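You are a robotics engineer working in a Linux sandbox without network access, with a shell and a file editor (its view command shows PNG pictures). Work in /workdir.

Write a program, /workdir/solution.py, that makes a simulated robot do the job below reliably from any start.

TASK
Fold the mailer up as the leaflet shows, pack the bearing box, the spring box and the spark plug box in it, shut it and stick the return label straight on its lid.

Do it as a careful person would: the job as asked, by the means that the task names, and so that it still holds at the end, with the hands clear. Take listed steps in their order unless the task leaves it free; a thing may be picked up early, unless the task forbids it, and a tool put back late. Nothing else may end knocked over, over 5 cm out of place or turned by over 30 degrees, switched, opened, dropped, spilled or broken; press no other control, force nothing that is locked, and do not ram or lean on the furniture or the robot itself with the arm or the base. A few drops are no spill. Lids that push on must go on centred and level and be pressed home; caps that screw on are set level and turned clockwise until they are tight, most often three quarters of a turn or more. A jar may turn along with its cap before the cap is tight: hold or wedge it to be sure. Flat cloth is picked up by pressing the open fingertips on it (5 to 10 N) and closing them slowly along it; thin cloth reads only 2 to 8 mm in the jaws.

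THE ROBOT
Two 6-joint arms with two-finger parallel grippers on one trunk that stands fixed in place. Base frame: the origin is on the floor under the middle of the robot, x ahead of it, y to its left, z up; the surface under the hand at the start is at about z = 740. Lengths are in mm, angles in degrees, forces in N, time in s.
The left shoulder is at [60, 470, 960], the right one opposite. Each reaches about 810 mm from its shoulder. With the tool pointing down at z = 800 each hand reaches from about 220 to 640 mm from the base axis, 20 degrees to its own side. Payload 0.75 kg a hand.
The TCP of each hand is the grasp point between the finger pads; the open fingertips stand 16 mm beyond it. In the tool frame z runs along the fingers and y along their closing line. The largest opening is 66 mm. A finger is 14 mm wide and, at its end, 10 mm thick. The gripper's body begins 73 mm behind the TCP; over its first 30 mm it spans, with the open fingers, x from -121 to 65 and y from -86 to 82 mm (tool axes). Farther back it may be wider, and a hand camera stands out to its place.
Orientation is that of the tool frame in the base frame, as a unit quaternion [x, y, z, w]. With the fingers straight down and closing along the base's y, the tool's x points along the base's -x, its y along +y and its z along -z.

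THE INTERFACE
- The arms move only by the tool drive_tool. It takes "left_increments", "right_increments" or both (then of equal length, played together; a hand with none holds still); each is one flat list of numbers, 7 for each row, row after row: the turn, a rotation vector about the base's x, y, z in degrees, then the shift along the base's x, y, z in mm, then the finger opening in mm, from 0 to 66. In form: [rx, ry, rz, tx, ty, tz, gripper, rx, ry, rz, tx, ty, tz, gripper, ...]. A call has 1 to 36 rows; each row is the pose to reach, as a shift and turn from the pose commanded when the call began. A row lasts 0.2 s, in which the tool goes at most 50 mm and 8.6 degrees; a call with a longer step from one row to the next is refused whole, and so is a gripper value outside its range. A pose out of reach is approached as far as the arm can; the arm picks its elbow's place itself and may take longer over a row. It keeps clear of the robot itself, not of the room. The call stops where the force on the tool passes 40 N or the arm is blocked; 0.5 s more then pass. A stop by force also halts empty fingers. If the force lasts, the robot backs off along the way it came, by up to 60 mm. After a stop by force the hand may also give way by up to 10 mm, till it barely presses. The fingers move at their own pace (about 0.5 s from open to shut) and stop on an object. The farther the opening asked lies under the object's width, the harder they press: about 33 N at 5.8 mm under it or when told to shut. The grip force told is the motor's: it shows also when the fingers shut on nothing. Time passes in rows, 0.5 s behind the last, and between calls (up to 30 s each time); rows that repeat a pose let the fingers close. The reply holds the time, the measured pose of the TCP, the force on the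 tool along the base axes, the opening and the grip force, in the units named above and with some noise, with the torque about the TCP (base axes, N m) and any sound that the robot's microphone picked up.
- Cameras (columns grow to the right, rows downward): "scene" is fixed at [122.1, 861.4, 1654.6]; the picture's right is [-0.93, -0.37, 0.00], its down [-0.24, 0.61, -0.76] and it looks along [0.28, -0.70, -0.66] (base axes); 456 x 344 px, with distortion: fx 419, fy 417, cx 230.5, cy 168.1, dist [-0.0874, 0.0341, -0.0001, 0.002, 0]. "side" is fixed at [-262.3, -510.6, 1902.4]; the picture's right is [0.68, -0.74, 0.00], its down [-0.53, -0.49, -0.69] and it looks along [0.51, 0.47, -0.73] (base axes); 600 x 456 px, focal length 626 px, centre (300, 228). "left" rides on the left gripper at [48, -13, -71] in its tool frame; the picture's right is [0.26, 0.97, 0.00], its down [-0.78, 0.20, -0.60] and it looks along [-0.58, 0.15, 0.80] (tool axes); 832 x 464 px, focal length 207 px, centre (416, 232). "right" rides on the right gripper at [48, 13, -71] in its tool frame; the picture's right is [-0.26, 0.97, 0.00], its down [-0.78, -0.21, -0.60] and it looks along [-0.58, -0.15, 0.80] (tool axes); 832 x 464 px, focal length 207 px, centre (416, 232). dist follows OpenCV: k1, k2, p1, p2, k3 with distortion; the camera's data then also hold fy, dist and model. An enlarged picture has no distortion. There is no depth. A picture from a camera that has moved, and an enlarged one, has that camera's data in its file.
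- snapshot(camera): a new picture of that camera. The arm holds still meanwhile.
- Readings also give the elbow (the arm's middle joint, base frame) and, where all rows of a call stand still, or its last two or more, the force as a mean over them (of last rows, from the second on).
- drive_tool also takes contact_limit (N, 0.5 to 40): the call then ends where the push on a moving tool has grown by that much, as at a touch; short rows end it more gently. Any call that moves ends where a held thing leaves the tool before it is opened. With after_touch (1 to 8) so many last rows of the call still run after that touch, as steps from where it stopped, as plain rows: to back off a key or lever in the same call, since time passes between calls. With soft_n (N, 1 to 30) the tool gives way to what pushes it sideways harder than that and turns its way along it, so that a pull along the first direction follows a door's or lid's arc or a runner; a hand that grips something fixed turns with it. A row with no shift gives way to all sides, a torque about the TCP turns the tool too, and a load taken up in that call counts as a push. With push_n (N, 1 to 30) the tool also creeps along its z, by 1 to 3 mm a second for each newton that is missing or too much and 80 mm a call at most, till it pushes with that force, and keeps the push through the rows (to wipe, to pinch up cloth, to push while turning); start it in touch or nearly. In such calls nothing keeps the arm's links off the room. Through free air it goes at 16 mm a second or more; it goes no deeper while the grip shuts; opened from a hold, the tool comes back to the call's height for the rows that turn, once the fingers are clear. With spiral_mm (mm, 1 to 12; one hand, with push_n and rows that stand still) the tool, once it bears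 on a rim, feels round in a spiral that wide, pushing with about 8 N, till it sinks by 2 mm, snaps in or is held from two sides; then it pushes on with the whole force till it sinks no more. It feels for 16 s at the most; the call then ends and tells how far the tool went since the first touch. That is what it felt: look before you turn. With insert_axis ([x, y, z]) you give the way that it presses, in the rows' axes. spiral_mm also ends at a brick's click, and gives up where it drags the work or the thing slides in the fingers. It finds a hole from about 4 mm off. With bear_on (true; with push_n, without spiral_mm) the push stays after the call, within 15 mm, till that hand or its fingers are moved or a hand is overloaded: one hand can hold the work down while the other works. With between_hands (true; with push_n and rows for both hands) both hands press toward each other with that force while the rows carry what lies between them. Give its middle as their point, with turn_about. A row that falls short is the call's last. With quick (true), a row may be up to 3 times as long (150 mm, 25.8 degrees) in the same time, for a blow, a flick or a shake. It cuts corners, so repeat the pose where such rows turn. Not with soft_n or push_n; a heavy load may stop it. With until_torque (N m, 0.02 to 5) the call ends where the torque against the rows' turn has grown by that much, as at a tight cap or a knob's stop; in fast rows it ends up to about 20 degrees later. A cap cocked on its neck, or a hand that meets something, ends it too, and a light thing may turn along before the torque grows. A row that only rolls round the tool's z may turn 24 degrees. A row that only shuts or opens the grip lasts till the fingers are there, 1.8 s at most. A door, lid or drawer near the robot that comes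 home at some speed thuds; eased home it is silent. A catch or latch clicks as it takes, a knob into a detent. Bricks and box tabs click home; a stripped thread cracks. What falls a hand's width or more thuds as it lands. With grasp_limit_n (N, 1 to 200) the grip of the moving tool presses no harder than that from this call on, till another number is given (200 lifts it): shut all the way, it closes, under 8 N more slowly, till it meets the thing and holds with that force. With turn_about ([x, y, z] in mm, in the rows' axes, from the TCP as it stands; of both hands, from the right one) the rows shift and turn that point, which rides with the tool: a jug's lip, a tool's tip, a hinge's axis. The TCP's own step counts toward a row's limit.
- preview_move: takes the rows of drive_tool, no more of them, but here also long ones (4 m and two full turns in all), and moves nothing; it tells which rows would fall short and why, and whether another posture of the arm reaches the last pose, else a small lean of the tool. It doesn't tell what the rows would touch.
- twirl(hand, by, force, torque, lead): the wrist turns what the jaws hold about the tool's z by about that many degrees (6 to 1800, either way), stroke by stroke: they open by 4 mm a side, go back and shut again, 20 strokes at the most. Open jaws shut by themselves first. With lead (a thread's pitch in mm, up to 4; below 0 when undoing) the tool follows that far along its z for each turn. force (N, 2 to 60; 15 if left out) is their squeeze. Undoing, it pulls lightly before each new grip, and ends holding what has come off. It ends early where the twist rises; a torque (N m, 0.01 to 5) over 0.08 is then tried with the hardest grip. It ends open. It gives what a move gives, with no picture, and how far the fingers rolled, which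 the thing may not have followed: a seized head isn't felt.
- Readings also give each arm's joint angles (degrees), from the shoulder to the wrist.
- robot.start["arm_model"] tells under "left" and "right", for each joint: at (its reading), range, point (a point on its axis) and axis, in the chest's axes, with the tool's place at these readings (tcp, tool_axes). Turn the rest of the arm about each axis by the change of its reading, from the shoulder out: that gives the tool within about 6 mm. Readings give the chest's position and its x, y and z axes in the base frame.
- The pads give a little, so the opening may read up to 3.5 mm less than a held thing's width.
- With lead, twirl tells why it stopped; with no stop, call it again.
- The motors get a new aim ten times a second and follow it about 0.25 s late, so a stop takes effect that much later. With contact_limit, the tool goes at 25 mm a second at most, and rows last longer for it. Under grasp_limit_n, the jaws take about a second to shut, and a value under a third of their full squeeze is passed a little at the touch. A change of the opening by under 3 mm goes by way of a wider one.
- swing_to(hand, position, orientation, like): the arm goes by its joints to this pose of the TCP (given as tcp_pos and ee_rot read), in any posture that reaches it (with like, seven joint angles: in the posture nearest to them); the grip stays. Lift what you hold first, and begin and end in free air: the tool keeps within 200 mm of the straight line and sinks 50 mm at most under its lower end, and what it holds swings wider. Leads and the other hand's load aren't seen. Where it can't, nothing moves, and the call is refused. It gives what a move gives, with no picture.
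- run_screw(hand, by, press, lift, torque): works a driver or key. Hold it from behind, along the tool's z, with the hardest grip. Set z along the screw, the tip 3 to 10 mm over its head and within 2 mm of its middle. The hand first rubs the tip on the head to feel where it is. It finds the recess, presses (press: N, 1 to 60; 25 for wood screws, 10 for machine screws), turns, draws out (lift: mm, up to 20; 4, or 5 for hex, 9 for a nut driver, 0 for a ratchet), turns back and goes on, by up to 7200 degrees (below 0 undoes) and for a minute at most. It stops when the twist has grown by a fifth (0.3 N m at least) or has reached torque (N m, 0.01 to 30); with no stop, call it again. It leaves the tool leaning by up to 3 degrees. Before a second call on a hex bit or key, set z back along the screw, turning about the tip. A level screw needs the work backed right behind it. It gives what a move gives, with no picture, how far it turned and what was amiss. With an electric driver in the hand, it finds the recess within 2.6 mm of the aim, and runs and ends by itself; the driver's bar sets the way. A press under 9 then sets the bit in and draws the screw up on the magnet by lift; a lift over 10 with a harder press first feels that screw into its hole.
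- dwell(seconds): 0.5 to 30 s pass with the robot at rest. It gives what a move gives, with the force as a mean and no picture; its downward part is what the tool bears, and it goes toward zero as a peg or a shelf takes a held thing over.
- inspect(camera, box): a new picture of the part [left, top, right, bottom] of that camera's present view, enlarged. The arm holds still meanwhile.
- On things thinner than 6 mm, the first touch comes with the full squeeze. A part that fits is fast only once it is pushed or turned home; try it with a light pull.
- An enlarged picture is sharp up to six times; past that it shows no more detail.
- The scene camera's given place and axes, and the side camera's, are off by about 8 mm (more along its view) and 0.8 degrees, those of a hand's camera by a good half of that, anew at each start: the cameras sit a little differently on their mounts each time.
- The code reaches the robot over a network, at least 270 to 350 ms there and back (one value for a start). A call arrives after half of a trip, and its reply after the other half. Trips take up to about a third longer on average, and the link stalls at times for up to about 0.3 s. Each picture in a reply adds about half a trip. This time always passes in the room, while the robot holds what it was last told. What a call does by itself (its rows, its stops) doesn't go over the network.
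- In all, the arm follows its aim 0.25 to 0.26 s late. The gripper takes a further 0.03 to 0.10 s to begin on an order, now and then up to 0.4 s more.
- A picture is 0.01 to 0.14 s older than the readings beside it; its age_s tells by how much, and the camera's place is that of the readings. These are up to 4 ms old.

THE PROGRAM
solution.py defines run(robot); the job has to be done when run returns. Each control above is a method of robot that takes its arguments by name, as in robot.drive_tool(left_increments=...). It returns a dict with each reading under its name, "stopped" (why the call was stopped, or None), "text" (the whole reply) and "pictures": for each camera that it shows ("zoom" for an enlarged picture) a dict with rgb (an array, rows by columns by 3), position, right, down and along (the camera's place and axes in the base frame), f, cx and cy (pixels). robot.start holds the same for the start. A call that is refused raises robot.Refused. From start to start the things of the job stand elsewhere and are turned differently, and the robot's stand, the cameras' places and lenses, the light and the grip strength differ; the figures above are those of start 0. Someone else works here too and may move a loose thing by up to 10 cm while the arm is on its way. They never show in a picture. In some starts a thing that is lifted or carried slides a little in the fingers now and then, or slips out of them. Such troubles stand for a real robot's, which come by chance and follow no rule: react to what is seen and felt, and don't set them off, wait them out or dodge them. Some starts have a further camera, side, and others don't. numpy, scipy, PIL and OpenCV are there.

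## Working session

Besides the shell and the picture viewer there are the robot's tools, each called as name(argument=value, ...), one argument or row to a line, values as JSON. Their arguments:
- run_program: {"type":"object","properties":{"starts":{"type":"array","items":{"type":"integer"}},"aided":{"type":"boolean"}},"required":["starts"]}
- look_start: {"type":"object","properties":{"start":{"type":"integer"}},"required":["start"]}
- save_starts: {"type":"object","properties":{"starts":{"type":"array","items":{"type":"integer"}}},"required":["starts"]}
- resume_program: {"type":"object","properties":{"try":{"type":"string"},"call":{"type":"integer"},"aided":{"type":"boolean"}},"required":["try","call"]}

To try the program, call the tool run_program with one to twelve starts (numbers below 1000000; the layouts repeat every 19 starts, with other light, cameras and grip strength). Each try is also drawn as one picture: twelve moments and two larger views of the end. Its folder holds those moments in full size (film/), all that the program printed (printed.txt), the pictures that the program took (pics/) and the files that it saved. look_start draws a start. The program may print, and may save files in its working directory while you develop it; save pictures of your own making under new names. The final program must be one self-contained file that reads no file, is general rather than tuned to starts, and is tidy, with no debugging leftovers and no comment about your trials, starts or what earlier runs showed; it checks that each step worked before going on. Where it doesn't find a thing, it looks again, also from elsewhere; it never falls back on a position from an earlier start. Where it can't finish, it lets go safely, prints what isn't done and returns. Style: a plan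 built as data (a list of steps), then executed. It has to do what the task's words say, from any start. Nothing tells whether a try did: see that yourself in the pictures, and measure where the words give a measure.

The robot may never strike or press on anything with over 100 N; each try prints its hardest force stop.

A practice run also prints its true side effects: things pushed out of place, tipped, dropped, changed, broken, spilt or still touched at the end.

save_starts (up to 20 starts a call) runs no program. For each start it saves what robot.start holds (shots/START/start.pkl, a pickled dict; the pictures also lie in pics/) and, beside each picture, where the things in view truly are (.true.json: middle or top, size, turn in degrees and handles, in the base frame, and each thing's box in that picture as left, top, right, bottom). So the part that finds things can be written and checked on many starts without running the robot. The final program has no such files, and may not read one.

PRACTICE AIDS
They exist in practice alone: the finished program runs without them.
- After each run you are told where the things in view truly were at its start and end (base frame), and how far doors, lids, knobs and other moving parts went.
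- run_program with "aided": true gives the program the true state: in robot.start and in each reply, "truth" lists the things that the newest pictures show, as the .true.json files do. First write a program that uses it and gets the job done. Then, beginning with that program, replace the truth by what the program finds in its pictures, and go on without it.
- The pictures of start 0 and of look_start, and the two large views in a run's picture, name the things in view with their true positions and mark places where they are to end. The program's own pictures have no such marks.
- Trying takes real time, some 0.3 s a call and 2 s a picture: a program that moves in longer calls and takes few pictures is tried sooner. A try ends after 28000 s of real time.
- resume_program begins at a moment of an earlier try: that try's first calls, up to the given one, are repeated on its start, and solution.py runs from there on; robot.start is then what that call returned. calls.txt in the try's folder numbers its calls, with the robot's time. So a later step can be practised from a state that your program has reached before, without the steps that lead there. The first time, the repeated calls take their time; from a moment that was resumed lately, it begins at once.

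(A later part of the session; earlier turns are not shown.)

```bash
cd /workdir; cat s/c_see.py
```

```text
# ---------------------------------------------------------------- seeing

PLATFORM = block((-150, 178), (-620, 620), (770, 835))
TABLE_TOP = block((290, 680), (-480, 520), [TABLE])
ARM_ERRORS = vec([1.5] * 6 + [0.45] * 3 + [3] * 3 + [0.5])


def ramp(x, low, high):
    """From -1 at low to 1 at high."""
    return np.clip((2 * x - low - high) / (high - low), -1, 1)


def polygon(uv):
    return (np.clip(uv, -2e4, 2e4) * 16).round().astype(np.int32)


class View:
    """A picture, its camera's true place as far as that is known, and how like each kind of thing its pixels are.

    hiding: the bodies that block the view; dark: those that must not be taken for the table.
    """

    def __init__(self, picture, hiding, dark):
        self.R = np.column_stack([picture['right'], picture['down'], picture['along']])
        self.position, self.f, self.centre = vec(picture['position']), picture['f'], vec(picture['cx'], picture['cy']) - 0.5
        raw, self.swell = picture['rgb'].astype(np.float32), 0.0
        self.clear = cv2.erode(1 - self.silhouette(hiding, raw), np.ones((9, 9), np.uint8))
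        on_table = self.silhouette([TABLE_TOP], raw)
        bare = on_table * self.clear > self.silhouette(dark, raw)
        grey = self.table_colour(raw[bare] if bare.sum() > 999 else raw.reshape(-1, 3))
        rgb = raw * (grey.mean() / grey).astype(np.float32)
        self.card = np.sqrt(np.maximum(rgb[..., 0] - 0.7 * np.maximum(rgb[..., 2], 2 * rgb[..., 2] - 160), 0) + 10)
        red, green, blue = cv2.split(cv2.GaussianBlur(rgb, (0, 0), 0.7))
        total = red + green + blue + 20
        warm, leafy = (red - blue) / total, (2 * green - red - blue) / total
        glaring = np.minimum(ramp(raw[..., :2].min(2), 215, 240), ramp(raw[..., 1] - raw[..., 2], 15, 35))
        like = {'mailer': np.minimum(ramp(warm, 0.04, 0.1), ramp(leafy, 0.11, 0.07)),
                'bearing box': ramp(warm, -0.07, -0.14),
                'spring box': np.minimum(ramp(leafy, 0.05, 0.11), ramp(warm, 0.1, 0.06)),
                'spark plug box': np.maximum(np.minimum(ramp(leafy, 0.055, 0.1), ramp(warm, 0.06, 0.11)), glaring),
                'paper': np.minimum(ramp(total / grey.sum(), 1.7, 2.2), ramp(abs(warm), 0.09, 0.05))}
        like['card, not floor'] = np.minimum(like['mailer'], 0.2 + 0.8 * on_table.astype(np.float32))
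        self.like = {thing: image * self.clear for thing, image in like.items()}

    @staticmethod
    def table_colour(pixels):
        """The table is darker than all the rest on it."""
        total = pixels.sum(1)
        return np.median(pixels[total <= np.percentile(total, 15) * 1.5], axis=0) + 1

    def moved(self, change):
        """The same picture from a camera that is turned and shifted a little."""
        view = copy.copy(self)
        view.R, view.position = turn(change[:3]) @ self.R, self.position + change[3:]
        return view

    def depth(self, points):
        return (points - self.position) @ self.R[:, 2]

    def project(self, points):
        local = (points - self.position) @ self.R
        return local[..., :2] / np.maximum(local[..., 2:], 1) * self.f + self.centre

    def outline(self, corners):
        """The outline in the picture of a convex body, as far as it lies before the camera."""
        depth = self.depth(corners) - 5
        ahead, behind, a, b = corners[depth > 0], corners[depth <= 0], depth[depth > 0], depth[depth <= 0]
        cut = ahead[:, None] + (behind - ahead[:, None]) * (a[:, None] / (a[:, None] - b))[..., None]
        return cv2.convexHull(polygon(self.project(np.vstack([ahead, cut.reshape(-1, 3)])))) if len(ahead) else None

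    def silhouette(self, bodies, image):
        """Ones where these convex bodies stand in the picture."""
        mask = np.zeros(image.shape[:2], np.uint8)
        for outline in map(self.outline, bodies):
            if outline is not None:
                cv2.fillConvexPoly(mask, outline, 1, shift=4)
        return mask

    def sample(self, image, uv):
        return cv2.remap(image, uv.astype(np.float32), None, cv2.INTER_LINEAR)


def plan_view(views, thing, z, corner, cells, cell):
    """How like the thing each spot of the level z looks, from -1 to 1; columns run along x and rows along y."""
    x, y = np.meshgrid(*(c + np.arange(n) * cell for c, n in zip(corner, cells)))
    pixels = [view.project(np.dstack([x, y, x * 0 + z])) for view in views]
    seen = sum(view.sample(view.like[thing], uv) for view, uv in zip(views, pixels))
    return (seen / (0.2 + sum(view.sample(view.clear, uv) for view, uv in zip(views, pixels)))).astype(np.float32)


def search(views, thing, z, inside, outside, region, yaws, cell=4):
    """Where on the level z a flat shape fits best, and how well (up to 1).

    The thing is to be seen within the outlines `inside`, and not in the rest of those `outside`.
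    """
    size = int(np.linalg.norm(np.vstack(outside)[:, :2], axis=1).max() / cell) + 2
    (x0, x1), (y0, y1) = region
    plan = plan_view(views, thing, z, vec(x0, y0) - size * cell, vec(x1 - x0, y1 - y0) // cell + 2 * size + 1, cell)
    best = None, -1
    for yaw in yaws:
        shape = np.zeros((2 * size + 1,) * 2, np.float32)
        for value, outlines in ((-1, outside), (1, inside)):
            for outline in outlines:
                cv2.fillPoly(shape, [polygon((outline @ turn(Z * yaw).T)[:, :2] / cell + size)], value, shift=4)
        shape /= np.where(shape > 0, (shape > 0).sum(), (shape < 0).sum()) * 2
        _, score, _, (column, row) = cv2.minMaxLoc(cv2.matchTemplate(plan, shape, cv2.TM_CCORR))
        if score > best[1]:
            best = Frame(x0 + column * cell, y0 + row * cell, yaw), score
    return best


def measure(views, thing, body, place):
    """Fit the outline of a convex body that lies near this place; also tells the share of its outline that is seen."""
    for reach in (12, 8, 5, 4):
        edges, steps = [], np.linspace(-reach, reach, 25)
        for view in views:
            ring = ConvexHull(view.project(place.out(body))).vertices
            points = np.vstack([np.linspace(a, b, 13)[1:-1] for a, b in zip(body[ring], body[np.roll(ring, -1)])])
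            uv = view.project(place.out(points))
            ahead = np.repeat(uv[1::11] - uv[::11], 11, 0)
            normal = ahead[:, ::-1] * (1, -1) / np.linalg.norm(ahead, axis=1, keepdims=True)
            seen = view.sample(view.like[thing], uv[:, None] + normal[:, None] * steps[:, None])
            found = (seen[:, :6].mean(1) > 0.3) & (seen[:, -3:].mean(1) < -0.3)
            edges.append((points, uv + normal * seen.mean(1)[:, None] * reach, normal, found))

        def errors(x):
            return np.concatenate([(((view.project(place.moved(*x[:3]).out(points)) - uv) * normal).sum(1) + x[3]) * found
                                   for view, (points, uv, normal, found) in zip(views, edges)] + [x * (0.02, 0.02, 0.02, 0.3)])
        fit = least_squares(errors, np.zeros(4), loss='cauchy', f_scale=reach / 6)
        place = place.moved(*fit.x[:3])
    return place, np.mean((abs(fit.fun[:-4]) < 2) & np.concatenate([e[-1] for e in edges]))


def rectangle(length, width):
    return np.array([(x * length / 2, y * width / 2, 0) for x, y in ((-1, -1), (1, -1), (1, 1), (-1, 1))])


def grown(outline, margin):
    """A convex outline round this one, about `margin` away."""
    points = (outline[:, None] + np.array([polar(a) for a in range(0, 360, 30)]) * margin).reshape(-1, 3)
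    return points[ConvexHull(points[:, :2]).vertices]


def make_rim():
    """Samples along all panels' edges: their panel, place, outward direction, and the hinge that they lie on, or 0."""
    rim = []
    for i, (*_, outline) in enumerate(PANELS.values()):
        for a, b in zip(outline, np.roll(outline, -1, 0)):
            out, n = unit(np.cross(b - a, Z)), int(np.linalg.norm(b - a) / 6)
            for p in (a + (b - a) * (k + 0.5) / n for k in range(n)):
                beyond = panel_at(p[:2] + out[:2] * 1.5)
                rim.append((i, p, out, max(i, beyond) if beyond >= 0 else 0))
    return [np.array(column) for column in zip(*rim)]


def panel_at(xy):
    column, row = np.moveaxis(np.clip(xy + 300.5, 0, 599).astype(int), -1, 0)
    return BLANK[row, column]


OUTLINES = [outline for *_, outline in PANELS.values()]
BLANK = np.full((600, 600), -1, np.int16)
for number, panel_outline in enumerate(OUTLINES):
    cv2.fillPoly(BLANK, [polygon(panel_outline[:, :2] + 300)], number, shift=4)
RIM_PANEL, RIM_POINT, RIM_OUT, RIM_HINGE = make_rim()


class Shape:
    """The mailer at a place, with its hinges at these angles."""

    def __init__(self, place, angles):
        placed = fold_up(angles).values()
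        self.place, self.angles = place, angles
        self.R, self.shift = place.R @ np.array([R for R, _ in placed]), place.out([t for _, t in placed])

    def points(self, panels, flat):
        return np.einsum('nij,nj->ni', self.R[panels], flat) + self.shift[panels]

    def eyes(self, view):
        """The camera's place in each panel's flat frame."""
        return np.einsum('ki,kij->kj', view.position - self.shift, self.R)

    def cast(self, view, points):
        """How far beyond each point the line of sight to it first meets the mailer."""
        eyes, rays = self.eyes(view)[:, None], (points - view.position) @ self.R
        part = (CARD / 2 - eyes[..., 2]) / (rays[..., 2] + 1e-9)
        met = panel_at(eyes[..., :2] + rays[..., :2] * part[..., None]) == np.arange(len(PANELS))[:, None]
        return (np.where(met & (part > 0), part, np.inf).min(0) - 1) * np.linalg.norm(rays[0], axis=1)

    def rim(self, view):
        """The edges in sight: panel, flat place, pixel, outward direction there, length, and whether card lies beyond."""
        sight = self.eyes(view)[RIM_PANEL] - RIM_POINT
        inside, bent = sight[:, 2] > 0, np.array([bend_of(name, self.angles) > 25 for name in PANELS])
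        cut_shows = ((sight * RIM_OUT).sum(1) > 0) & ((self.R[RIM_PANEL, 2] * RIM_OUT).sum(1) > 0.4) & (RIM_HINGE == 0)
        flat = RIM_POINT + np.outer((inside ^ cut_shows) - 0.5, Z * CARD)
        points = self.points(RIM_PANEL, flat)
        uv = view.project(points)
        seen = ((RIM_HINGE == 0) | (bent[RIM_HINGE] & ~inside)) & (view.sample(view.clear, uv[None])[0] > 0)
        seen[seen] = self.cast(view, self.points(RIM_PANEL, RIM_POINT + RIM_OUT)[seen]) > -2.5
        panels, flat, uv, out = RIM_PANEL[seen], flat[seen], uv[seen], RIM_OUT[seen]
        ahead = view.project(self.points(panels, flat + np.cross(Z, out))) - uv
        length = np.linalg.norm(ahead, axis=1) + 1e-9
        normal = ahead[:, ::-1] * (-1, 1) * ((inside[seen] * 2 - 1) / length)[:, None]
        depth = view.depth(points[seen])[:, None]
        beyond = view.position + np.column_stack([(uv + normal * 4 - view.centre) / view.f, np.ones(len(uv))]) * depth @ view.R.T
        return panels, flat, uv, normal, length, np.isfinite(self.cast(view, beyond))


def contrast(view, uv, normal, on_card, reach):
    """How strongly the picture shows an edge at each step along these normals; edges before other card are fainter."""
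    steps = np.linspace(-reach, reach, 25)
    image = view.card if reach < 8 else cv2.blur(view.card, (int(reach / 8) * 2 + 1,) * 2)
    at, across = uv[:, None] + normal[:, None] * steps[:, None], normal[:, None] * max(0.9, reach / 10)
    drop = sum(view.sample(image, at + aside - across) - view.sample(image, at + aside + across)
               for aside in np.multiply.outer((-1.2, 0, 1.2), normal[:, None, ::-1] * (1, -1))) / 3
    return steps, np.where(on_card[:, None], 2.2 * abs(drop), drop) * view.sample(view.clear, at)


def find_edges(view, shape, reach):
    """For edges of the shape: panel, flat place, where the picture shows them, their normal there, and a weight."""
    panels, flat, uv, normal, length, on_card = shape.rim(view)
    if not len(uv):
        return panels, flat, uv, normal, length
    steps, drop = contrast(view, uv, normal, on_card, reach)
    k = (drop * np.exp(-0.7 * (steps / reach) ** 2))[:, 1:-1].argmax(1) + 1
    a, b, c = (drop[np.arange(len(k)), k + i] for i in (-1, 0, 1))
    offset = steps[k] + np.clip((a - c) / np.minimum(a - 2 * b + c, -1e-6), -1, 1) * reach / 24
    weight = np.clip(b / 1.5 - 0.2, 0, 1) * np.minimum(length, 1) * np.where(on_card, 0.4, 1)
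    return panels, flat, uv + normal * offset[:, None], normal, weight


def align(model, sigma, reaches):
    """Fit a model's numbers, zero with these deviations, to the edges. The model gives a shape and views for them.

    Returns the numbers, how uncertain they remain, and for each view the share of edges that it shows in their places.
    """
    x = np.zeros(len(sigma))
    for reach in reaches:
        shape, views = model(x)
        edges = [find_edges(view, shape, reach) for view in views]

        def errors(x):
            shape, views = model(x)
            return np.concatenate([((view.project(shape.points(panels, flat)) - uv) * normal).sum(1) + view.swell
                                   for view, (panels, flat, uv, normal, _) in zip(views, edges)])
        error, weight, scale = errors(x), np.concatenate([e[-1] for e in edges]), max(0.5, reach / 4)
        slope = np.column_stack([(errors(x + d) - error) / 0.01 for d in np.eye(len(x)) * 0.01])
        step = x * 0
        for _ in range(5):
            weighted = slope.T * (weight / 6 / (scale ** 2 + (error + slope @ step) ** 2))
            spread = np.linalg.inv(weighted @ slope + np.diag(sigma ** -2.0))
            step = -spread @ (weighted @ error + x / sigma ** 2)
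        x = x + step
    hits = np.split((abs(errors(x)) < 1) & (weight > 0), np.cumsum([len(e[-1]) for e in edges])[:-1])
    return x, np.sqrt(np.diag(spread)), np.array([(h.sum() + 5) / (len(h) + 10) for h in hits])


def cover(views, shape):
    """How much card the pictures show within the shape's outline, less what else they show there."""
    total = 0
    for view in views:
        mask = np.zeros_like(view.clear)
        for outline, R, shift in zip(OUTLINES, shape.R, shape.shift):
            cv2.fillPoly(mask, [polygon(view.project(outline @ R.T + shift))], 1, shift=4)
        total += cv2.mean(view.like['card, not floor'], mask)[0] * cv2.countNonZero(mask)
    return total


def likeness(views, shape):
    """The cover, and what the pictures show of the shape's edges."""
    total = cover(views, shape)
    for view in views:
        _, _, uv, normal, length, on_card = shape.rim(view)
        if len(uv):
            steps, drop = contrast(view, uv, normal, on_card, 2.5)
            crowd = np.maximum(np.exp(-cdist(uv, uv, 'sqeuclidean') / 18) @ length / 1.25, 1)
            total += 30 * (np.clip((drop * (1 - (steps / 4) ** 2)).max(1) / 1.2, 0, 1) - 0.5) @ (length / crowd)
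    return total


def shove(views, shape, strides):
    """Move the shape over the table till it covers the card in the pictures."""
    best = cover(views, shape)
    for stride in strides:
        for _ in range(12):
            tries = [Shape(shape.place.moved(*step), shape.angles) for step in np.vstack([np.eye(3), -np.eye(3)]) * stride * (1, 1, 0.4)]
            covers = [cover(views, other) for other in tries]
            if max(covers) <= best:
                break
            shape, best = tries[np.argmax(covers)], max(covers)
    return shape


def merit(views, shape, likely):
    """The likeness; in doubt, the likely angles win."""
    return likeness(views, shape) - sum(3 * min(abs(shape.angles[hinge] - a), 20) for hinge, a in likely.items())


def swivel(views, shape, hinge, likely):
    """Turn one hinge to the angle that the pictures bear out best."""
    angles = shape.angles[hinge], *np.arange(-20 * ('ear' in hinge), 94 if hinge.endswith(('outer', 'inner')) else 126, 4.0)
    return max((Shape(shape.place, {**shape.angles, hinge: a}) for a in angles), key=lambda other: merit(views, other, likely))


def refine(views, shape, hinges, reaches):
    """Fit place and angles to the edges; also tells the share of the edges that are seen in their places."""
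    def model(x):
        move, bend, cameras = np.split(x, (3, 3 + len(HINGES)))
        angles = {hinge: shape.angles[hinge] + a for hinge, a in zip(HINGES, bend)}
        return Shape(shape.place.moved(*move), angles), list(map(View.moved, views, cameras.reshape(-1, 6)))
    play = [8 if hinge in hinges else 3 if abs(shape.angles[hinge]) > 3 else 0.3 for hinge in HINGES]
    x, _, hits = align(model, np.r_[8, 8, 3, play, ([0.12] * 3 + [0.6] * 3) * len(views)], reaches)
    return model(x)[0], hits.mean()


def follow(views, shape, bends, doubtful):
    """The mailer as it is now, from how it was and how it may have been bent. Doubtful hinges may be at any angle."""
    fits = []
    for guess in ({}, bends)[:1 + bool(bends)]:
        unmoved = Shape(shape.place, {**shape.angles, **guess})
        fit = max((refine(views, start, bends, (10, 7, 5, 3)) for start in (shove(views, unmoved, (20, 6)), unmoved)),
                  key=lambda rough: rough[1])[0]
        for hinge in doubtful:
            fit = swivel(views, fit, hinge, bends)
        fits.append(refine(views, fit, bends, (5, 3, 2, 2)))
    return max(fits, key=lambda fit: merit(views, fit[0], bends))


class Shot(View):
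    """A hand camera's picture, with the robot's own parts left out."""

    def __init__(self, motion, hand, dark):
        super().__init__(motion.robot.snapshot(camera=hand)['pictures'][hand],
                         motion.bodies(hand)[:2] + motion.bodies(OTHER[hand]) + [PLATFORM], dark)
        self.hand, self.q = hand, motion.arms[hand].read(motion.reply)
        p, R = forward(hand, self.q)
        self.mount = R.T @ self.R, (self.position - p) @ R

    def corrected(self, errors):
        """The picture's true place, given the errors of the joints (6) and of the camera's mount (6), and its blur."""
        view, (p, R) = copy.copy(self), forward(self.hand, self.q + np.radians(errors[:6]))
        view.R, view.position = R @ turn(errors[6:9]) @ self.mount[0], p + R @ (self.mount[1] + errors[9:12])
        view.swell = errors[12]
        return view


def calibrate(shots):
    """From many pictures of the flat blank: its place, and the errors of both arms and their cameras."""
    rough, score = search(shots, 'mailer', TABLE, OUTLINES, [grown(outline, 30) for outline in OUTLINES],
                          ((180, 600), (-280, 250)), range(0, 360, 5), 8)

    def model(x):
        errors = dict(zip(HANDS, x[3:].reshape(2, -1)))
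        return Shape(rough.moved(*x[:3]), {}), [shot.corrected(errors[shot.hand]) for shot in shots]
    x, _, hits = align(model, np.r_[30, 30, 8, ARM_ERRORS, ARM_ERRORS], (40, 28, 20, 14, 10, 7, 5, 3, 2, 2))
    if score < 0.3 or np.median(hits) < 0.7:
        raise Failed('the flat mailer is not to be seen')
    return rough.moved(*x[:3]), dict(zip(HANDS, x[3:].reshape(2, -1)))
```

```bash
cd /workdir; cat s/b_bot.py; ls runs | tail -20; ls runs/076_start86; cat runs/076_start86/printed.txt
```

```text
# ---------------------------------------------------------------- moving

class Key:
    """A pose to pass through, in the frame of the move.

    p: where the point `at` (tool axes, from between the fingertips) goes; R: tool axes; grip: the opening;
    push: the force that the fingertips exert; rows: how long it takes; swing: go there by the joints.
    """

    def __init__(self, p=None, R=None, grip=None, push=(0, 0, 0), rows=None, at=(0, 0, 0), swing=False):
        self.p, self.R, self.grip, self.push = p, R, grip, vec(push)
        self.rows, self.at, self.swing = rows, vec(at), swing


class Arm:
    """What is known of one arm: the errors of its readings, and what it was last told."""

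    def __init__(self, hand):
        self.hand, self.offset, self.trail = hand, np.zeros(6), np.zeros(6)
        self.command = self.q = self.push = self.grip = self.adrift = None

    def read(self, reply):
        """The joint angles as the motors read them."""
        h = self.hand
        near = np.radians(np.delete(reply[h + '_joint angles'], 2)) * SENSE[h]
        q = inverse(h, vec(reply[h + '_tcp_pos']), Rotation.from_quat(reply[h + '_ee_rot']).as_matrix(), near)
        return near if q is None else q

    def tips(self, q=None):
        """The point between the fingertips and the tool axes; by default where they were last sent."""
        p, R = forward(self.hand, self.q if q is None else q)
        return p + R[:, 2] * TIP, R

    def ease(self, frame, keys, q):
        """The least leeway of the joints on the way from q through these keys."""
        try:
            return min(leeway(q), *(leeway(row[0]) for row in self.route(frame, [Key(), *keys], q)))
        except Failed:
            return -1

    def route(self, frame, keys, q=None, count=None):
        """Joint angles, push and opening for each row through these keys, or through the first few of them."""
        h, q, push, grip, rows = self.hand, self.q if q is None else q, self.push, self.grip, []
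        for i, key in enumerate(keys[:count]):
            p0, R0 = self.tips(q)
            R1 = R0 if key.R is None else frame.R @ key.R
            p1 = p0 if key.p is None else frame.out(key.p) - R1 @ key.at
            push1, grip1, q0 = frame.R @ key.push, grip if key.grip is None else key.grip, q
            if key.swing:
                q1 = max(postures(h, p1 - R1[:, 2] * TIP, R1), default=None,
                         key=lambda q: min(self.ease(frame, keys[i + 1:], q), 12))
                if leeway(q1) < 0:
                    raise Failed(f'the {h} hand cannot reach {np.round(p1)}')
                n = key.rows or int(np.degrees(abs(q1 - q0) * vec(0.25, 0.25, 0.2, 0.14, 0.16, 0.13)).max() * 1.3) + 2
            else:
                spin = rotvec(R1 @ R0.T)
                n = key.rows or int(max(np.linalg.norm(p1 - p0) / 25, np.linalg.norm(spin) / 5)) + 1
            for t in np.arange(1, n + 1) / n:
                if key.swing:
                    q = raised(h, q0 + (q1 - q0) * t, lowest(h, q0)[2] * (1 - t) + lowest(h, q1)[2] * t)
                else:
                    R = turn(spin * t) @ R0
                    near, q = q, inverse(h, p0 + (p1 - p0) * t - R[:, 2] * TIP, R, q)
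                    if leeway(q) < 0 or abs(q - near).max() > 1:
                        raise Failed(f'the {h} hand cannot go straight to {np.round(p1)}')
                rows.append((q, push + (push1 - push) * t, grip + (grip1 - grip) * t if key.rows else grip1))
            push, grip = push1, grip1
        return rows

    def advance(self, q, push, grip):
        """The pose and opening to command so that the soft joints come to rest at q."""
        h = self.hand
        load = give(h, q, push)
        self.trail = np.clip(self.trail + np.degrees(q + load - self.q - give(h, q, self.push)) / 0.08, -1, 1)
        self.q, self.push, self.grip = q, push, grip
        sag, play = droop(h, q)
        return (*forward(h, q - self.offset - sag + play * self.trail + load), grip)


class Motion:
    """Both arms, driven in true coordinates."""

    def __init__(self, robot):
        self.robot, self.reply, self.heard = robot, robot.start, ''
        self.arms = {h: Arm(h) for h in HANDS}

    def anchor(self, hand):
        """Make the command known by aiming the arm at where it stands."""
        arm = self.arms[hand]
        q = arm.read(self.reply)
        p, R = arm.command = forward(hand, q - droop(hand, q)[0])
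        try:
            self.reply = self.robot.swing_to(hand=hand, position=list(p), orientation=list(Rotation.from_matrix(R).as_quat()),
                                             like=self.reply[hand + '_joint angles'])
            arm.adrift = False
        except self.robot.Refused:
            arm.adrift = True
        return q

    def settle(self, hand):
        """Start afresh from where the arm stands."""
        arm = self.arms[hand]
        arm.q, arm.push, arm.trail = self.anchor(hand) + arm.offset, np.zeros(3), np.zeros(6)
        if arm.grip is None:
            arm.grip = float(np.clip(self.reply[hand + '_opening'], 0, 66))

    def verify(self, hand):
        """In free air: start afresh if the arm is not where it was sent."""
        arm = self.arms[hand]
        if arm.adrift or self.astray(hand) > 6 or abs(arm.read(self.reply) + arm.offset - arm.q).max() > 0.3:
            self.settle(hand)

    def astray(self, hand):
        """How far the fingertips are from where they were sent."""
        arm = self.arms[hand]
        return np.linalg.norm(arm.tips(arm.read(self.reply) + arm.offset)[0] - arm.tips()[0])

    def bodies(self, hand):
        """The convex parts of the gripper and the arm, where the readings put them."""
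        p, R, joints, _ = chain(hand, self.arms[hand].read(self.reply))
        cube = block(*[(-42, 42)] * 3)
        return ([p + (part + Z * TIP) @ R.T for part in gripper_parts(self.opening(hand))]
                + [np.vstack([joints[i] + cube, joints[i + 1] + cube]) for i in (1, 2)])

    def opening(self, hand):
        return self.reply[hand + '_opening']

    def can(self, hand, frame, keys):
        try:
            return bool(self.arms[hand].route(frame, keys))
        except Failed:
            return False

    def go(self, frame, keys, carrying=False):
        """Play the keys of one hand or both together. After an opening swing, make sure of where the arm has got to."""
        routes, self.heard = {h: self.arms[h].route(frame, k) for h, k in keys.items()}, ''
        swings = {h: self.arms[h].route(frame, k, count=1) for h, k in keys.items() if k[0].swing}
        if swings:
            self.play(swings, carrying)
            for h in swings:
                self.verify(h)
            routes = {h: self.arms[h].route(frame, k[k[0].swing:]) for h, k in keys.items() if k[k[0].swing:]}
        if routes:
            self.play(routes, carrying)

    def play(self, routes, carrying):
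        """Unless carrying, what leaves the jaws is no reason to stop."""
        rows = [{h: self.arms[h].advance(*r[min(i, len(r) - 1)]) for h, r in routes.items()}
                for i in range(max(map(len, routes.values())))]
        while rows:
            rows = self.paced(rows)
            count = -(-len(rows) // -(-len(rows) // 36))
            why = self.send(rows[:count])
            if why and not carrying and 'left the tool' in why:
                count = int(re.search(r'row (\d+)', why)[1]) - 1
                idle = {h: (*arm.command, arm.grip) for h, arm in self.arms.items()}
                rows = [{**idle, **row} for row in rows]
                for h in HANDS:
                    self.anchor(h)
            elif why:
                for h in HANDS:
                    self.settle(h)
                raise Failed(why)
            rows = rows[count:]

    def paced(self, rows):
        """The rows, with more put in wherever a step would be too long."""
        last, paced = {h: self.arms[h].command for h in rows[0]}, []
        for row in rows:
            steps = {h: (p - last[h][0], rotvec(R @ last[h][1].T)) for h, (p, R, _) in row.items()}
            n = int(max(max(np.linalg.norm(d) / 49, np.linalg.norm(r) / 8.5) for d, r in steps.values())) + 1
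            paced += [{h: (last[h][0] + d * t, turn(r * t) @ last[h][1], row[h][2]) for h, (d, r) in steps.items()}
                      for t in np.arange(1, n + 1) / n]
            last = row
        return paced

    def send(self, rows):
        """One call; tells why it ended early, if it did."""
        increments = {}
        for h in rows[0]:
            p0, R0 = self.arms[h].command
            increments[h + '_increments'] = [float(v) for p, R, grip in (row[h] for row in rows)
                                             for v in (*rotvec(R @ R0.T), *(p - p0), grip)]
            self.arms[h].command = rows[-1][h][:2]
        self.reply = self.robot.drive_tool(**increments)
        lines = self.reply['text'].splitlines()
        self.heard += ''.join(line for line in lines if line.startswith('heard'))
        return self.reply['stopped'] or next((line for line in lines if 'out of reach' in line), None)

    def wait(self, seconds):
        self.reply = self.robot.dwell(seconds=seconds)
075_start73
075_start74
075_start75
075_start88
075_start89
075_start91
075_start93
075_start94
076_start108
076_start113
076_start76
076_start77
076_start78
076_start79
076_start80
076_start81
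076_start86
076_start87
076_start90
076_start92
calls.txt
film
film.png
pics
printed.txt
solution.py
183 s, lay the blank square: stopped in row 15 (right hand): the force on the tool passed its limit at 40 N (the readings are from after the stop); the commanded pose is now the measured one
207 s, lay the blank square: stopped in row 14 (right hand): the force on the tool passed its limit at 40 N (the readings are from after the stop); the commanded pose is now the measured one
1252 s, roll the right side over and lock it: it does not stay
The mailer is folded, packed, shut and labelled.
```

```bash
cd /workdir; cat w/dry.py; cat w/t3.py; cat s/x_dry.py; cat w/mk.py; grep -h -o ", .*" runs/07[3-6]_*/printed.txt | sed 's/stopped in row.*/stop/' | cut -c1-110 | sort | uniq -c | sort -rn | head -40
```

```text
import glob
for f in sorted(glob.glob('/workdir/s/[a-w]_*.py'))+['/workdir/s/x_dry.py']: exec(open(f).read())
LEAF={0:(801,41,-91),1:(760,136,-84),2:(787,62,-83),4:(832,39,-92),7:(800,83,-92),9:(768,13,-86),10:(761,61,-86),11:(688,77,-86),12:(796,25,-88),13:(761,181,-86),16:(791,-37,-82),5:(860,55,-94),14:(866,1,-88),15:(790,60,-90)}
_k=Flap.key
def _key(s,a,*x,**k):
    r=_k(s,a,*x,**k); r.a={'back' if 'wing' in s.panel else s.panel:a}; return r
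Flap.key=_key
def _wrap(cls,name,f):
    g=getattr(cls,name)
    def w(s,*x,**k):
        r=g(s,*x,**k); r.a=f(*x); return r
    setattr(cls,name,w)
_wrap(Folding,'bear',lambda p,a,*x:dict(a))
_wrap(Folding,'side_key',lambda h,o,t,i,*x:{f'{h} outer':o,f'{h} top':t,f'{h} inner':i})
_wrap(Shutting,'tuck_key',lambda l,t,*x:{'lid':l,'tuck':t})
_wrap(Shutting,'lid_key',lambda l,*x:{'lid':l,'tuck':90})
RES={'lift the lid end':{'back':5.5},'raise the back wall':{'back':42},'lift the front edge':{'front':11},'raise the front wall':{'front':50},'fold the back wall up':{'back':84},'fold the front wall up':{'front':86},
 'stand the back wall upright':{'back':88},'crease the tuck':{'tuck':50},'shut the lid':{'lid':90,'tuck':90}}
for h in HANDS: RES.update({f'fold the {h} front ear in':{f'{h} front ear':92},f'fold the {h} back ear in':{f'{h} back ear':92,'back':78},f'raise the {h} side':{},f'lift the {h} side flap':{f'{h} top':5,f'{h} inner':11},f'roll the {h} side over and lock it':{f'{h} {n}':90 for n in('outer','top','inner')},f'fold the {h} wing in':{f'{h} wing':93}})
class DryJob(Job):
    TRIES=1
    def __init__(s,k):
        Job.__init__(s,DryMotion()); s.m.job=s; T=layout(k); F=lambda n,z=TABLE:Frame(*T[n]['centre'][:2],T[n]['yaw'],z)
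        s.mailer=F('mailer'); s.label=F('return label',815); s.boxes={n:F(n) for n in BOXES}; s.leaflet=Frame(*LEAF.get(k,(765,60,-90))).moved(y=-96); s.live={}; s.busy=None; s.drags=0; s.moved=0
    def shoot(s,*h): s.m.time+=1+len(h)*.5; return []
    def track(s,b,d):
        s.angles.update(b); s.live={}; return True
    def sight(s,n,p,k): s.first=False; return p
    def find_label(s,v): pass
    def grips(s,n): return True
    def survey(s): s.errors=True
    def sight_label(s,v,*a): return None if v is s.views else np.zeros(3)
    def draw(s,n,p,R,way,far):
        s.busy=n; b=s.boxes[n]; print('draw',n,way,far); s.first=True; Job.draw(s,n,p,R,way,far); s.boxes[n]=Frame(*(b.origin+way*far)[:2],b.yaw); s.busy=None
    def drag(s,g): s.drags+=1; Job.drag(s,g)
    def pick(s,n,l): s.busy=n; s.first=True; s.moved+=len(l)>1; return Job.pick(s,n,l)
    def go(s,frame=None,*a,**k): s.last=frame; Job.go(s,frame,*a,**k)
    def find_box(s,n,v):
        if not s.first and s.last is not WORLD: s.boxes[n]=s.last or s.mailer.moved(SLOTS[n][0],4,90); s.busy=None
        s.first=False; return 1
def measure(v,n,b,p): return p,1
def dry(k,sel=lambda i,st:True,skip=(),limit=10):
    j=DryJob(k)
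    for i,st in enumerate(make_plan()):
        if i==0: j.errors=True; continue
        st.tries=1; j.step=st; j.m.limit=limit if sel(i,st) else -99; t=j.m.time
        try: j.perform(st)
        except Failed as e: print(k,i,'FAILED',st.what,e); return j
        r=j.m.report(skip)
        if r: print(k,i,st.what,'|',r)
    print(k,'time',round(j.m.time),'drags',j.drags,'staged',j.moved,[j.station(n).origin[:2].astype(int).tolist() for n in('back','front','ears','tray')])
    return j
def search_best(f,x0,sd,n=400,seed=0):
    r=np.random.default_rng(seed)
    def val(x):
        d=f(x)
        return -1e3 if d is None else -4*np.log(np.exp(-np.clip(list(d.values()),-40,60)/4).sum())
    x=vec(x0); v=val(x); s=1.
    for i in range(n):
        y=x+r.normal(size=len(x))*sd*s*(r.random(len(x))<.6); w=val(y)
        if w>v: x,v=y,w
        s=max(.12,1-i/n)
    d=f(x); print(x.round(0),round(v,1),[(k,round(c)) for k,c in sorted(d.items(),key=lambda i:i[1])[:6]] if d else None); return x
exec(open('/workdir/w/dry.py').read())
if sys.argv[1]=='env':
    SAMP={n:p[:1] for n,p in SAMP.items()}
    for k in sys.argv[2:]: j=dry(int(k),skip=[lambda k:k[2] in PANELS or k[2]=='table' or k[2][0]=='R' or k[1:]==('fing','label')],limit=6)
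else: j=dry(int(sys.argv[1]),lambda i,s:str(i) in sys.argv[2:])
# offline checker
import pickle,sys
sys.path.insert(0,'/workdir/w')
from lay import layout
np.set_printoptions(precision=1, suppress=True, linewidth=200)
SAMP={n:pave(p[3],6) for n,p in PANELS.items()}
_G={}
PN=['fing','fing','rail','cube','d405','wrist']
def gmodel(g):
    g=round(g/4)*4
    if g not in _G:
        out=[]
        for V in gripper_parts(g):
            H=ConvexHull(V); E={tuple(sorted((s[i],s[i-1]))) for s in H.simplices for i in range(3)}
            P=np.array([V[a]+(V[b]-V[a])*t for a,b in E for t in np.linspace(0,1,int(np.linalg.norm(V[a]-V[b])/14)+2)])
            out.append((np.unique(H.equations.round(5),axis=0),P,V))
        _G[g]=out
    return _G[g]
def dd(P,E): return (P@E[:,:3].T+E[:,3]).max(1).min()
def clear(state,M,angles,obst={},moving=HANDS):
    out={}; placed=fold_up(angles); W={}
    cards={n:M.out(SAMP[n]@R.T+t) for n,(R,t) in placed.items()}
    for h,(q,g) in state.items():
        p,R,pts,_=chain(h,q); p=p+R[:,2]*TIP; W[h]=(p,R,gmodel(g),pts); out[h,'joint','limit']=leeway(q)
    for h,(p,R,G,pts) in W.items():
        loc={n:(P-p)@R for n,P in cards.items()}
        for (E,P,V),pn in zip(G,PN):
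            def put(k,d): out[h,pn,k]=min(d,out.get((h,pn,k),1e9))
            c=V.mean(0); r=np.linalg.norm(V-c,axis=1).max()+25
            for n,L in loc.items():
                if pn=='fing' and cards[n][:,2].max()<TABLE+4: continue
                L=L[((L-c)**2).sum(1)<r*r]
                if len(L): put(n,dd(L,E)-1.5)
            Q=p+P@R.T
            if pn!='fing': put('table',Q[:,2].min()-TABLE)
            if h in moving:
                for n,E2 in obst.items(): put(n,dd(Q,E2))
            if h=='left' and 'right' in W:
                p2,R2,G2,pts2=W['right']
                if np.linalg.norm(p2-p)>420: continue
                L=(Q-p2)@R2
                for (E2,P2,V2),pn2 in zip(G2,PN):
                    put('R'+pn2,max(dd(L,E2),-99)); put('R'+pn2,dd((p2+P2@R2.T-p)@R,E))
        F=pts[2]+(pts[3]-pts[2])*np.linspace(0,1,8)[:,None]
        out[h,'arm','platform']=np.maximum(F[:,0]-178,F[:,2]-836).min()-42
    return out
def picture(state,M,angles,s=.75):
    views=[(X,-Y,Z),(X,-Z,-Y),(Y,-Z,X)]; ims=[]
    for k,(a,b,d) in enumerate(views):
        im=np.full((int((480 if k==0 else 330)*s),int(620*s),3),255,np.uint8); o=np.array([310,300 if k<2 else 300])*s
        items=[(p[3]@R.T+t,(90,150,200)) for (n,p),(R,t) in zip(PANELS.items(),fold_up(angles).values())]
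        items.append((M.into(block((100,178),(-300,400),(773,836))),(200,200,200)))
        for h,(q,g) in state.items():
            p,R=forward(h,q); p=p+R[:,2]*TIP
            items+=[(M.into(p+V@R.T),(90,200,90) if h=='left' else (220,140,110)) for V in gripper_parts(g)]
        for P,c in sorted(items,key=lambda i:(i[0]@d).mean()):
            uv=(np.c_[P@a,P@b]*s+o).astype(np.int32)
            if c!=(90,150,200): uv=cv2.convexHull(uv)
            ov=im.copy(); cv2.fillPoly(ov,[uv],c); im=cv2.addWeighted(ov,.55,im,.45,0); cv2.polylines(im,[uv],True,(0,0,0),1)
        ims.append(im)
    return np.vstack(ims)
class Rb:
    class Refused(Exception): pass
class DryMotion(Motion):
    "angles follow the keys that carry them (key.a)"
    def __init__(s):
        s.heard='click'; s.arms={h:Arm(h) for h in HANDS}; s.time=0; s.shots=[]; s.limit=10; s.robot=Rb; s.worst={}; s.stride=2; s.open={'left':0,'right':0}
        for h,a in s.arms.items():
            k=gaze(h,*FAR_EYES[0]); a.q=inverse(h,k.p-k.R[:,2]*TIP,k.R); a.push=np.zeros(3); a.grip=66
    def go(s,frame,keys,carrying=False):
        routes={}; marks={}
        for h,ks in keys.items():
            a=s.arms[h]; st=a.q,a.push,a.grip; rows=[]
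            try:
              for i,k in enumerate(ks):
                r=a.route(frame,ks[i:],count=1); a.q,a.push,a.grip=r[-1]; rows+=r
                if hasattr(k,'a') and not k.swing: marks[len(rows)-1]=k.a
            finally: a.q,a.push,a.grip=st
            routes[h]=rows
        n=max(map(len,routes.values())); J=s.job
        obst=dict(leaflet=J.leaflet.out(LEAFLET),feeder=J.label.out(FEEDER[0]),label=J.label.out(FEEDER[1]),platform=PLATFORM,**{b.split()[0]:F.out(box_body(b)) for b,F in J.boxes.items() if b!=J.busy}); obst={k:faces(v) for k,v in obst.items()}
        A=dict(J.angles); A.update(J.live)
        for i in range(n):
            for h,r in routes.items(): a=s.arms[h]; a.q,a.push,a.grip=r[min(i,len(r)-1)]
            if marks and i>=min(marks): J.live.update({m:np.interp(i,list(marks),[v.get(m,bend_of(m,A)) for v in marks.values()]) for m in marks[min(marks)]}); A.update(J.live)
            st={h:(a.q,a.grip) for h,a in s.arms.items()}
            if J.step.action==Job.carry and frame is not J.mailer and J.held and frame.origin[2]==TABLE and not keys[h][0].swing and len(keys)==1 and J.held[0] in keys:
                p,R=s.arms[J.held[0]].tips(); k=keys[J.held[0]][0]; Rm=R@k.R.T; o=p-Rm@k.p; M=Frame(o[0],o[1],np.degrees(np.arctan2(Rm[1,0],Rm[0,0])))
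            else: M=J.mailer
            if s.limit>-50 and (i%s.stride==0 or i==n-1):
                for k,d in clear(st,M,A,obst,routes).items():
                    if d<s.worst.get(k,(s.limit+8*(k[2]=='platform'),))[0]: s.worst[k]=(d,len(s.shots),i)
        s.time+=n*.2+.9; s.shots.append((st,J.mailer,A))
    def report(s,skip=()):
        w=[(k,v) for k,v in sorted(s.worst.items(),key=lambda x:x[1][0]) if not any(f(k) for f in skip)]; s.worst={}
        return ' '.join(f"{k[0][0]}.{k[1]}/{k[2].replace('right ','r').replace('left ','l')}={d:.0f}#{g}@{i}" for k,(d,g,i) in w[:7])
    def measured(s,h): return s.arms[h].tips()
    def astray(s,h): return 0
    def opening(s,h): return s.open[h]
    def verify(s,h): pass
    def wait(s,t): s.time+=t
    def draw(s,idx,f='/workdir/w/a.png'): cv2.imwrite(f,np.hstack([picture(*s.shots[i]) for i in idx]))
import sys,pickle,glob,os
# usage: mk.py FROM TO TRUTH [run_start]   (FROM -1: from the start)
fr,to,tr=map(int,sys.argv[1:4]); head=f'FROM,TO,TRUTH={fr},{to},{tr}\n'
if len(sys.argv)>4:
    d='/workdir/runs/'+sys.argv[4]; t=pickle.load(open(f'{d}/state{fr}.pkl','rb'))['time']
    c=min([(abs(float(l.split()[1])-t),int(l.split()[0])) for l in open(d+'/calls.txt') if l[0].isdigit()])[1]
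    head+=f'RESUME={os.path.basename(d)!r}\n'; print('resume',os.path.basename(d),c)
parts=sorted(glob.glob('/workdir/s/[a-w]_*.py'))+['/workdir/s/x_dev.py']
parts+=sys.argv[5:]
open('/workdir/solution.py','w').write(head+''.join(open(p).read() for p in parts))
     35 , packed, shut and labelled.
      5 , lay the blank square: stop
      4 , stick the label on: the label is not where it was
      3 , set the right front ear square again: it does not stay
      3 , pack the bearing box: stop
      2 , lift the front edge: it does not stay
      2 , fold the back wall up: the mailer is not clearly seen
      2 , fold the back wall up: it does not stay
      1 , stick the label on: stop
      1 , stick the label on: right hand out of reach, approached as far as the arm can: row 21 (row 21: the arm can't
      1 , stick the label on: right hand out of reach, approached as far as the arm can: row 19 (row 19: the arm can't
      1 , roll the right side over and lock it: it does not stay
      1 , raise the front wall: stop
      1 , pack the spring box: stop
      1 , move the bearing box out of the way: the bearing box is out of reach
      1 , 133] False [-0.  -1.6 -0.8] 
      1 , 130] False [-0.2 -1.3 -0.7] 
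      1 , 123] False [ 0.4 -0.1 -0.4] 
```

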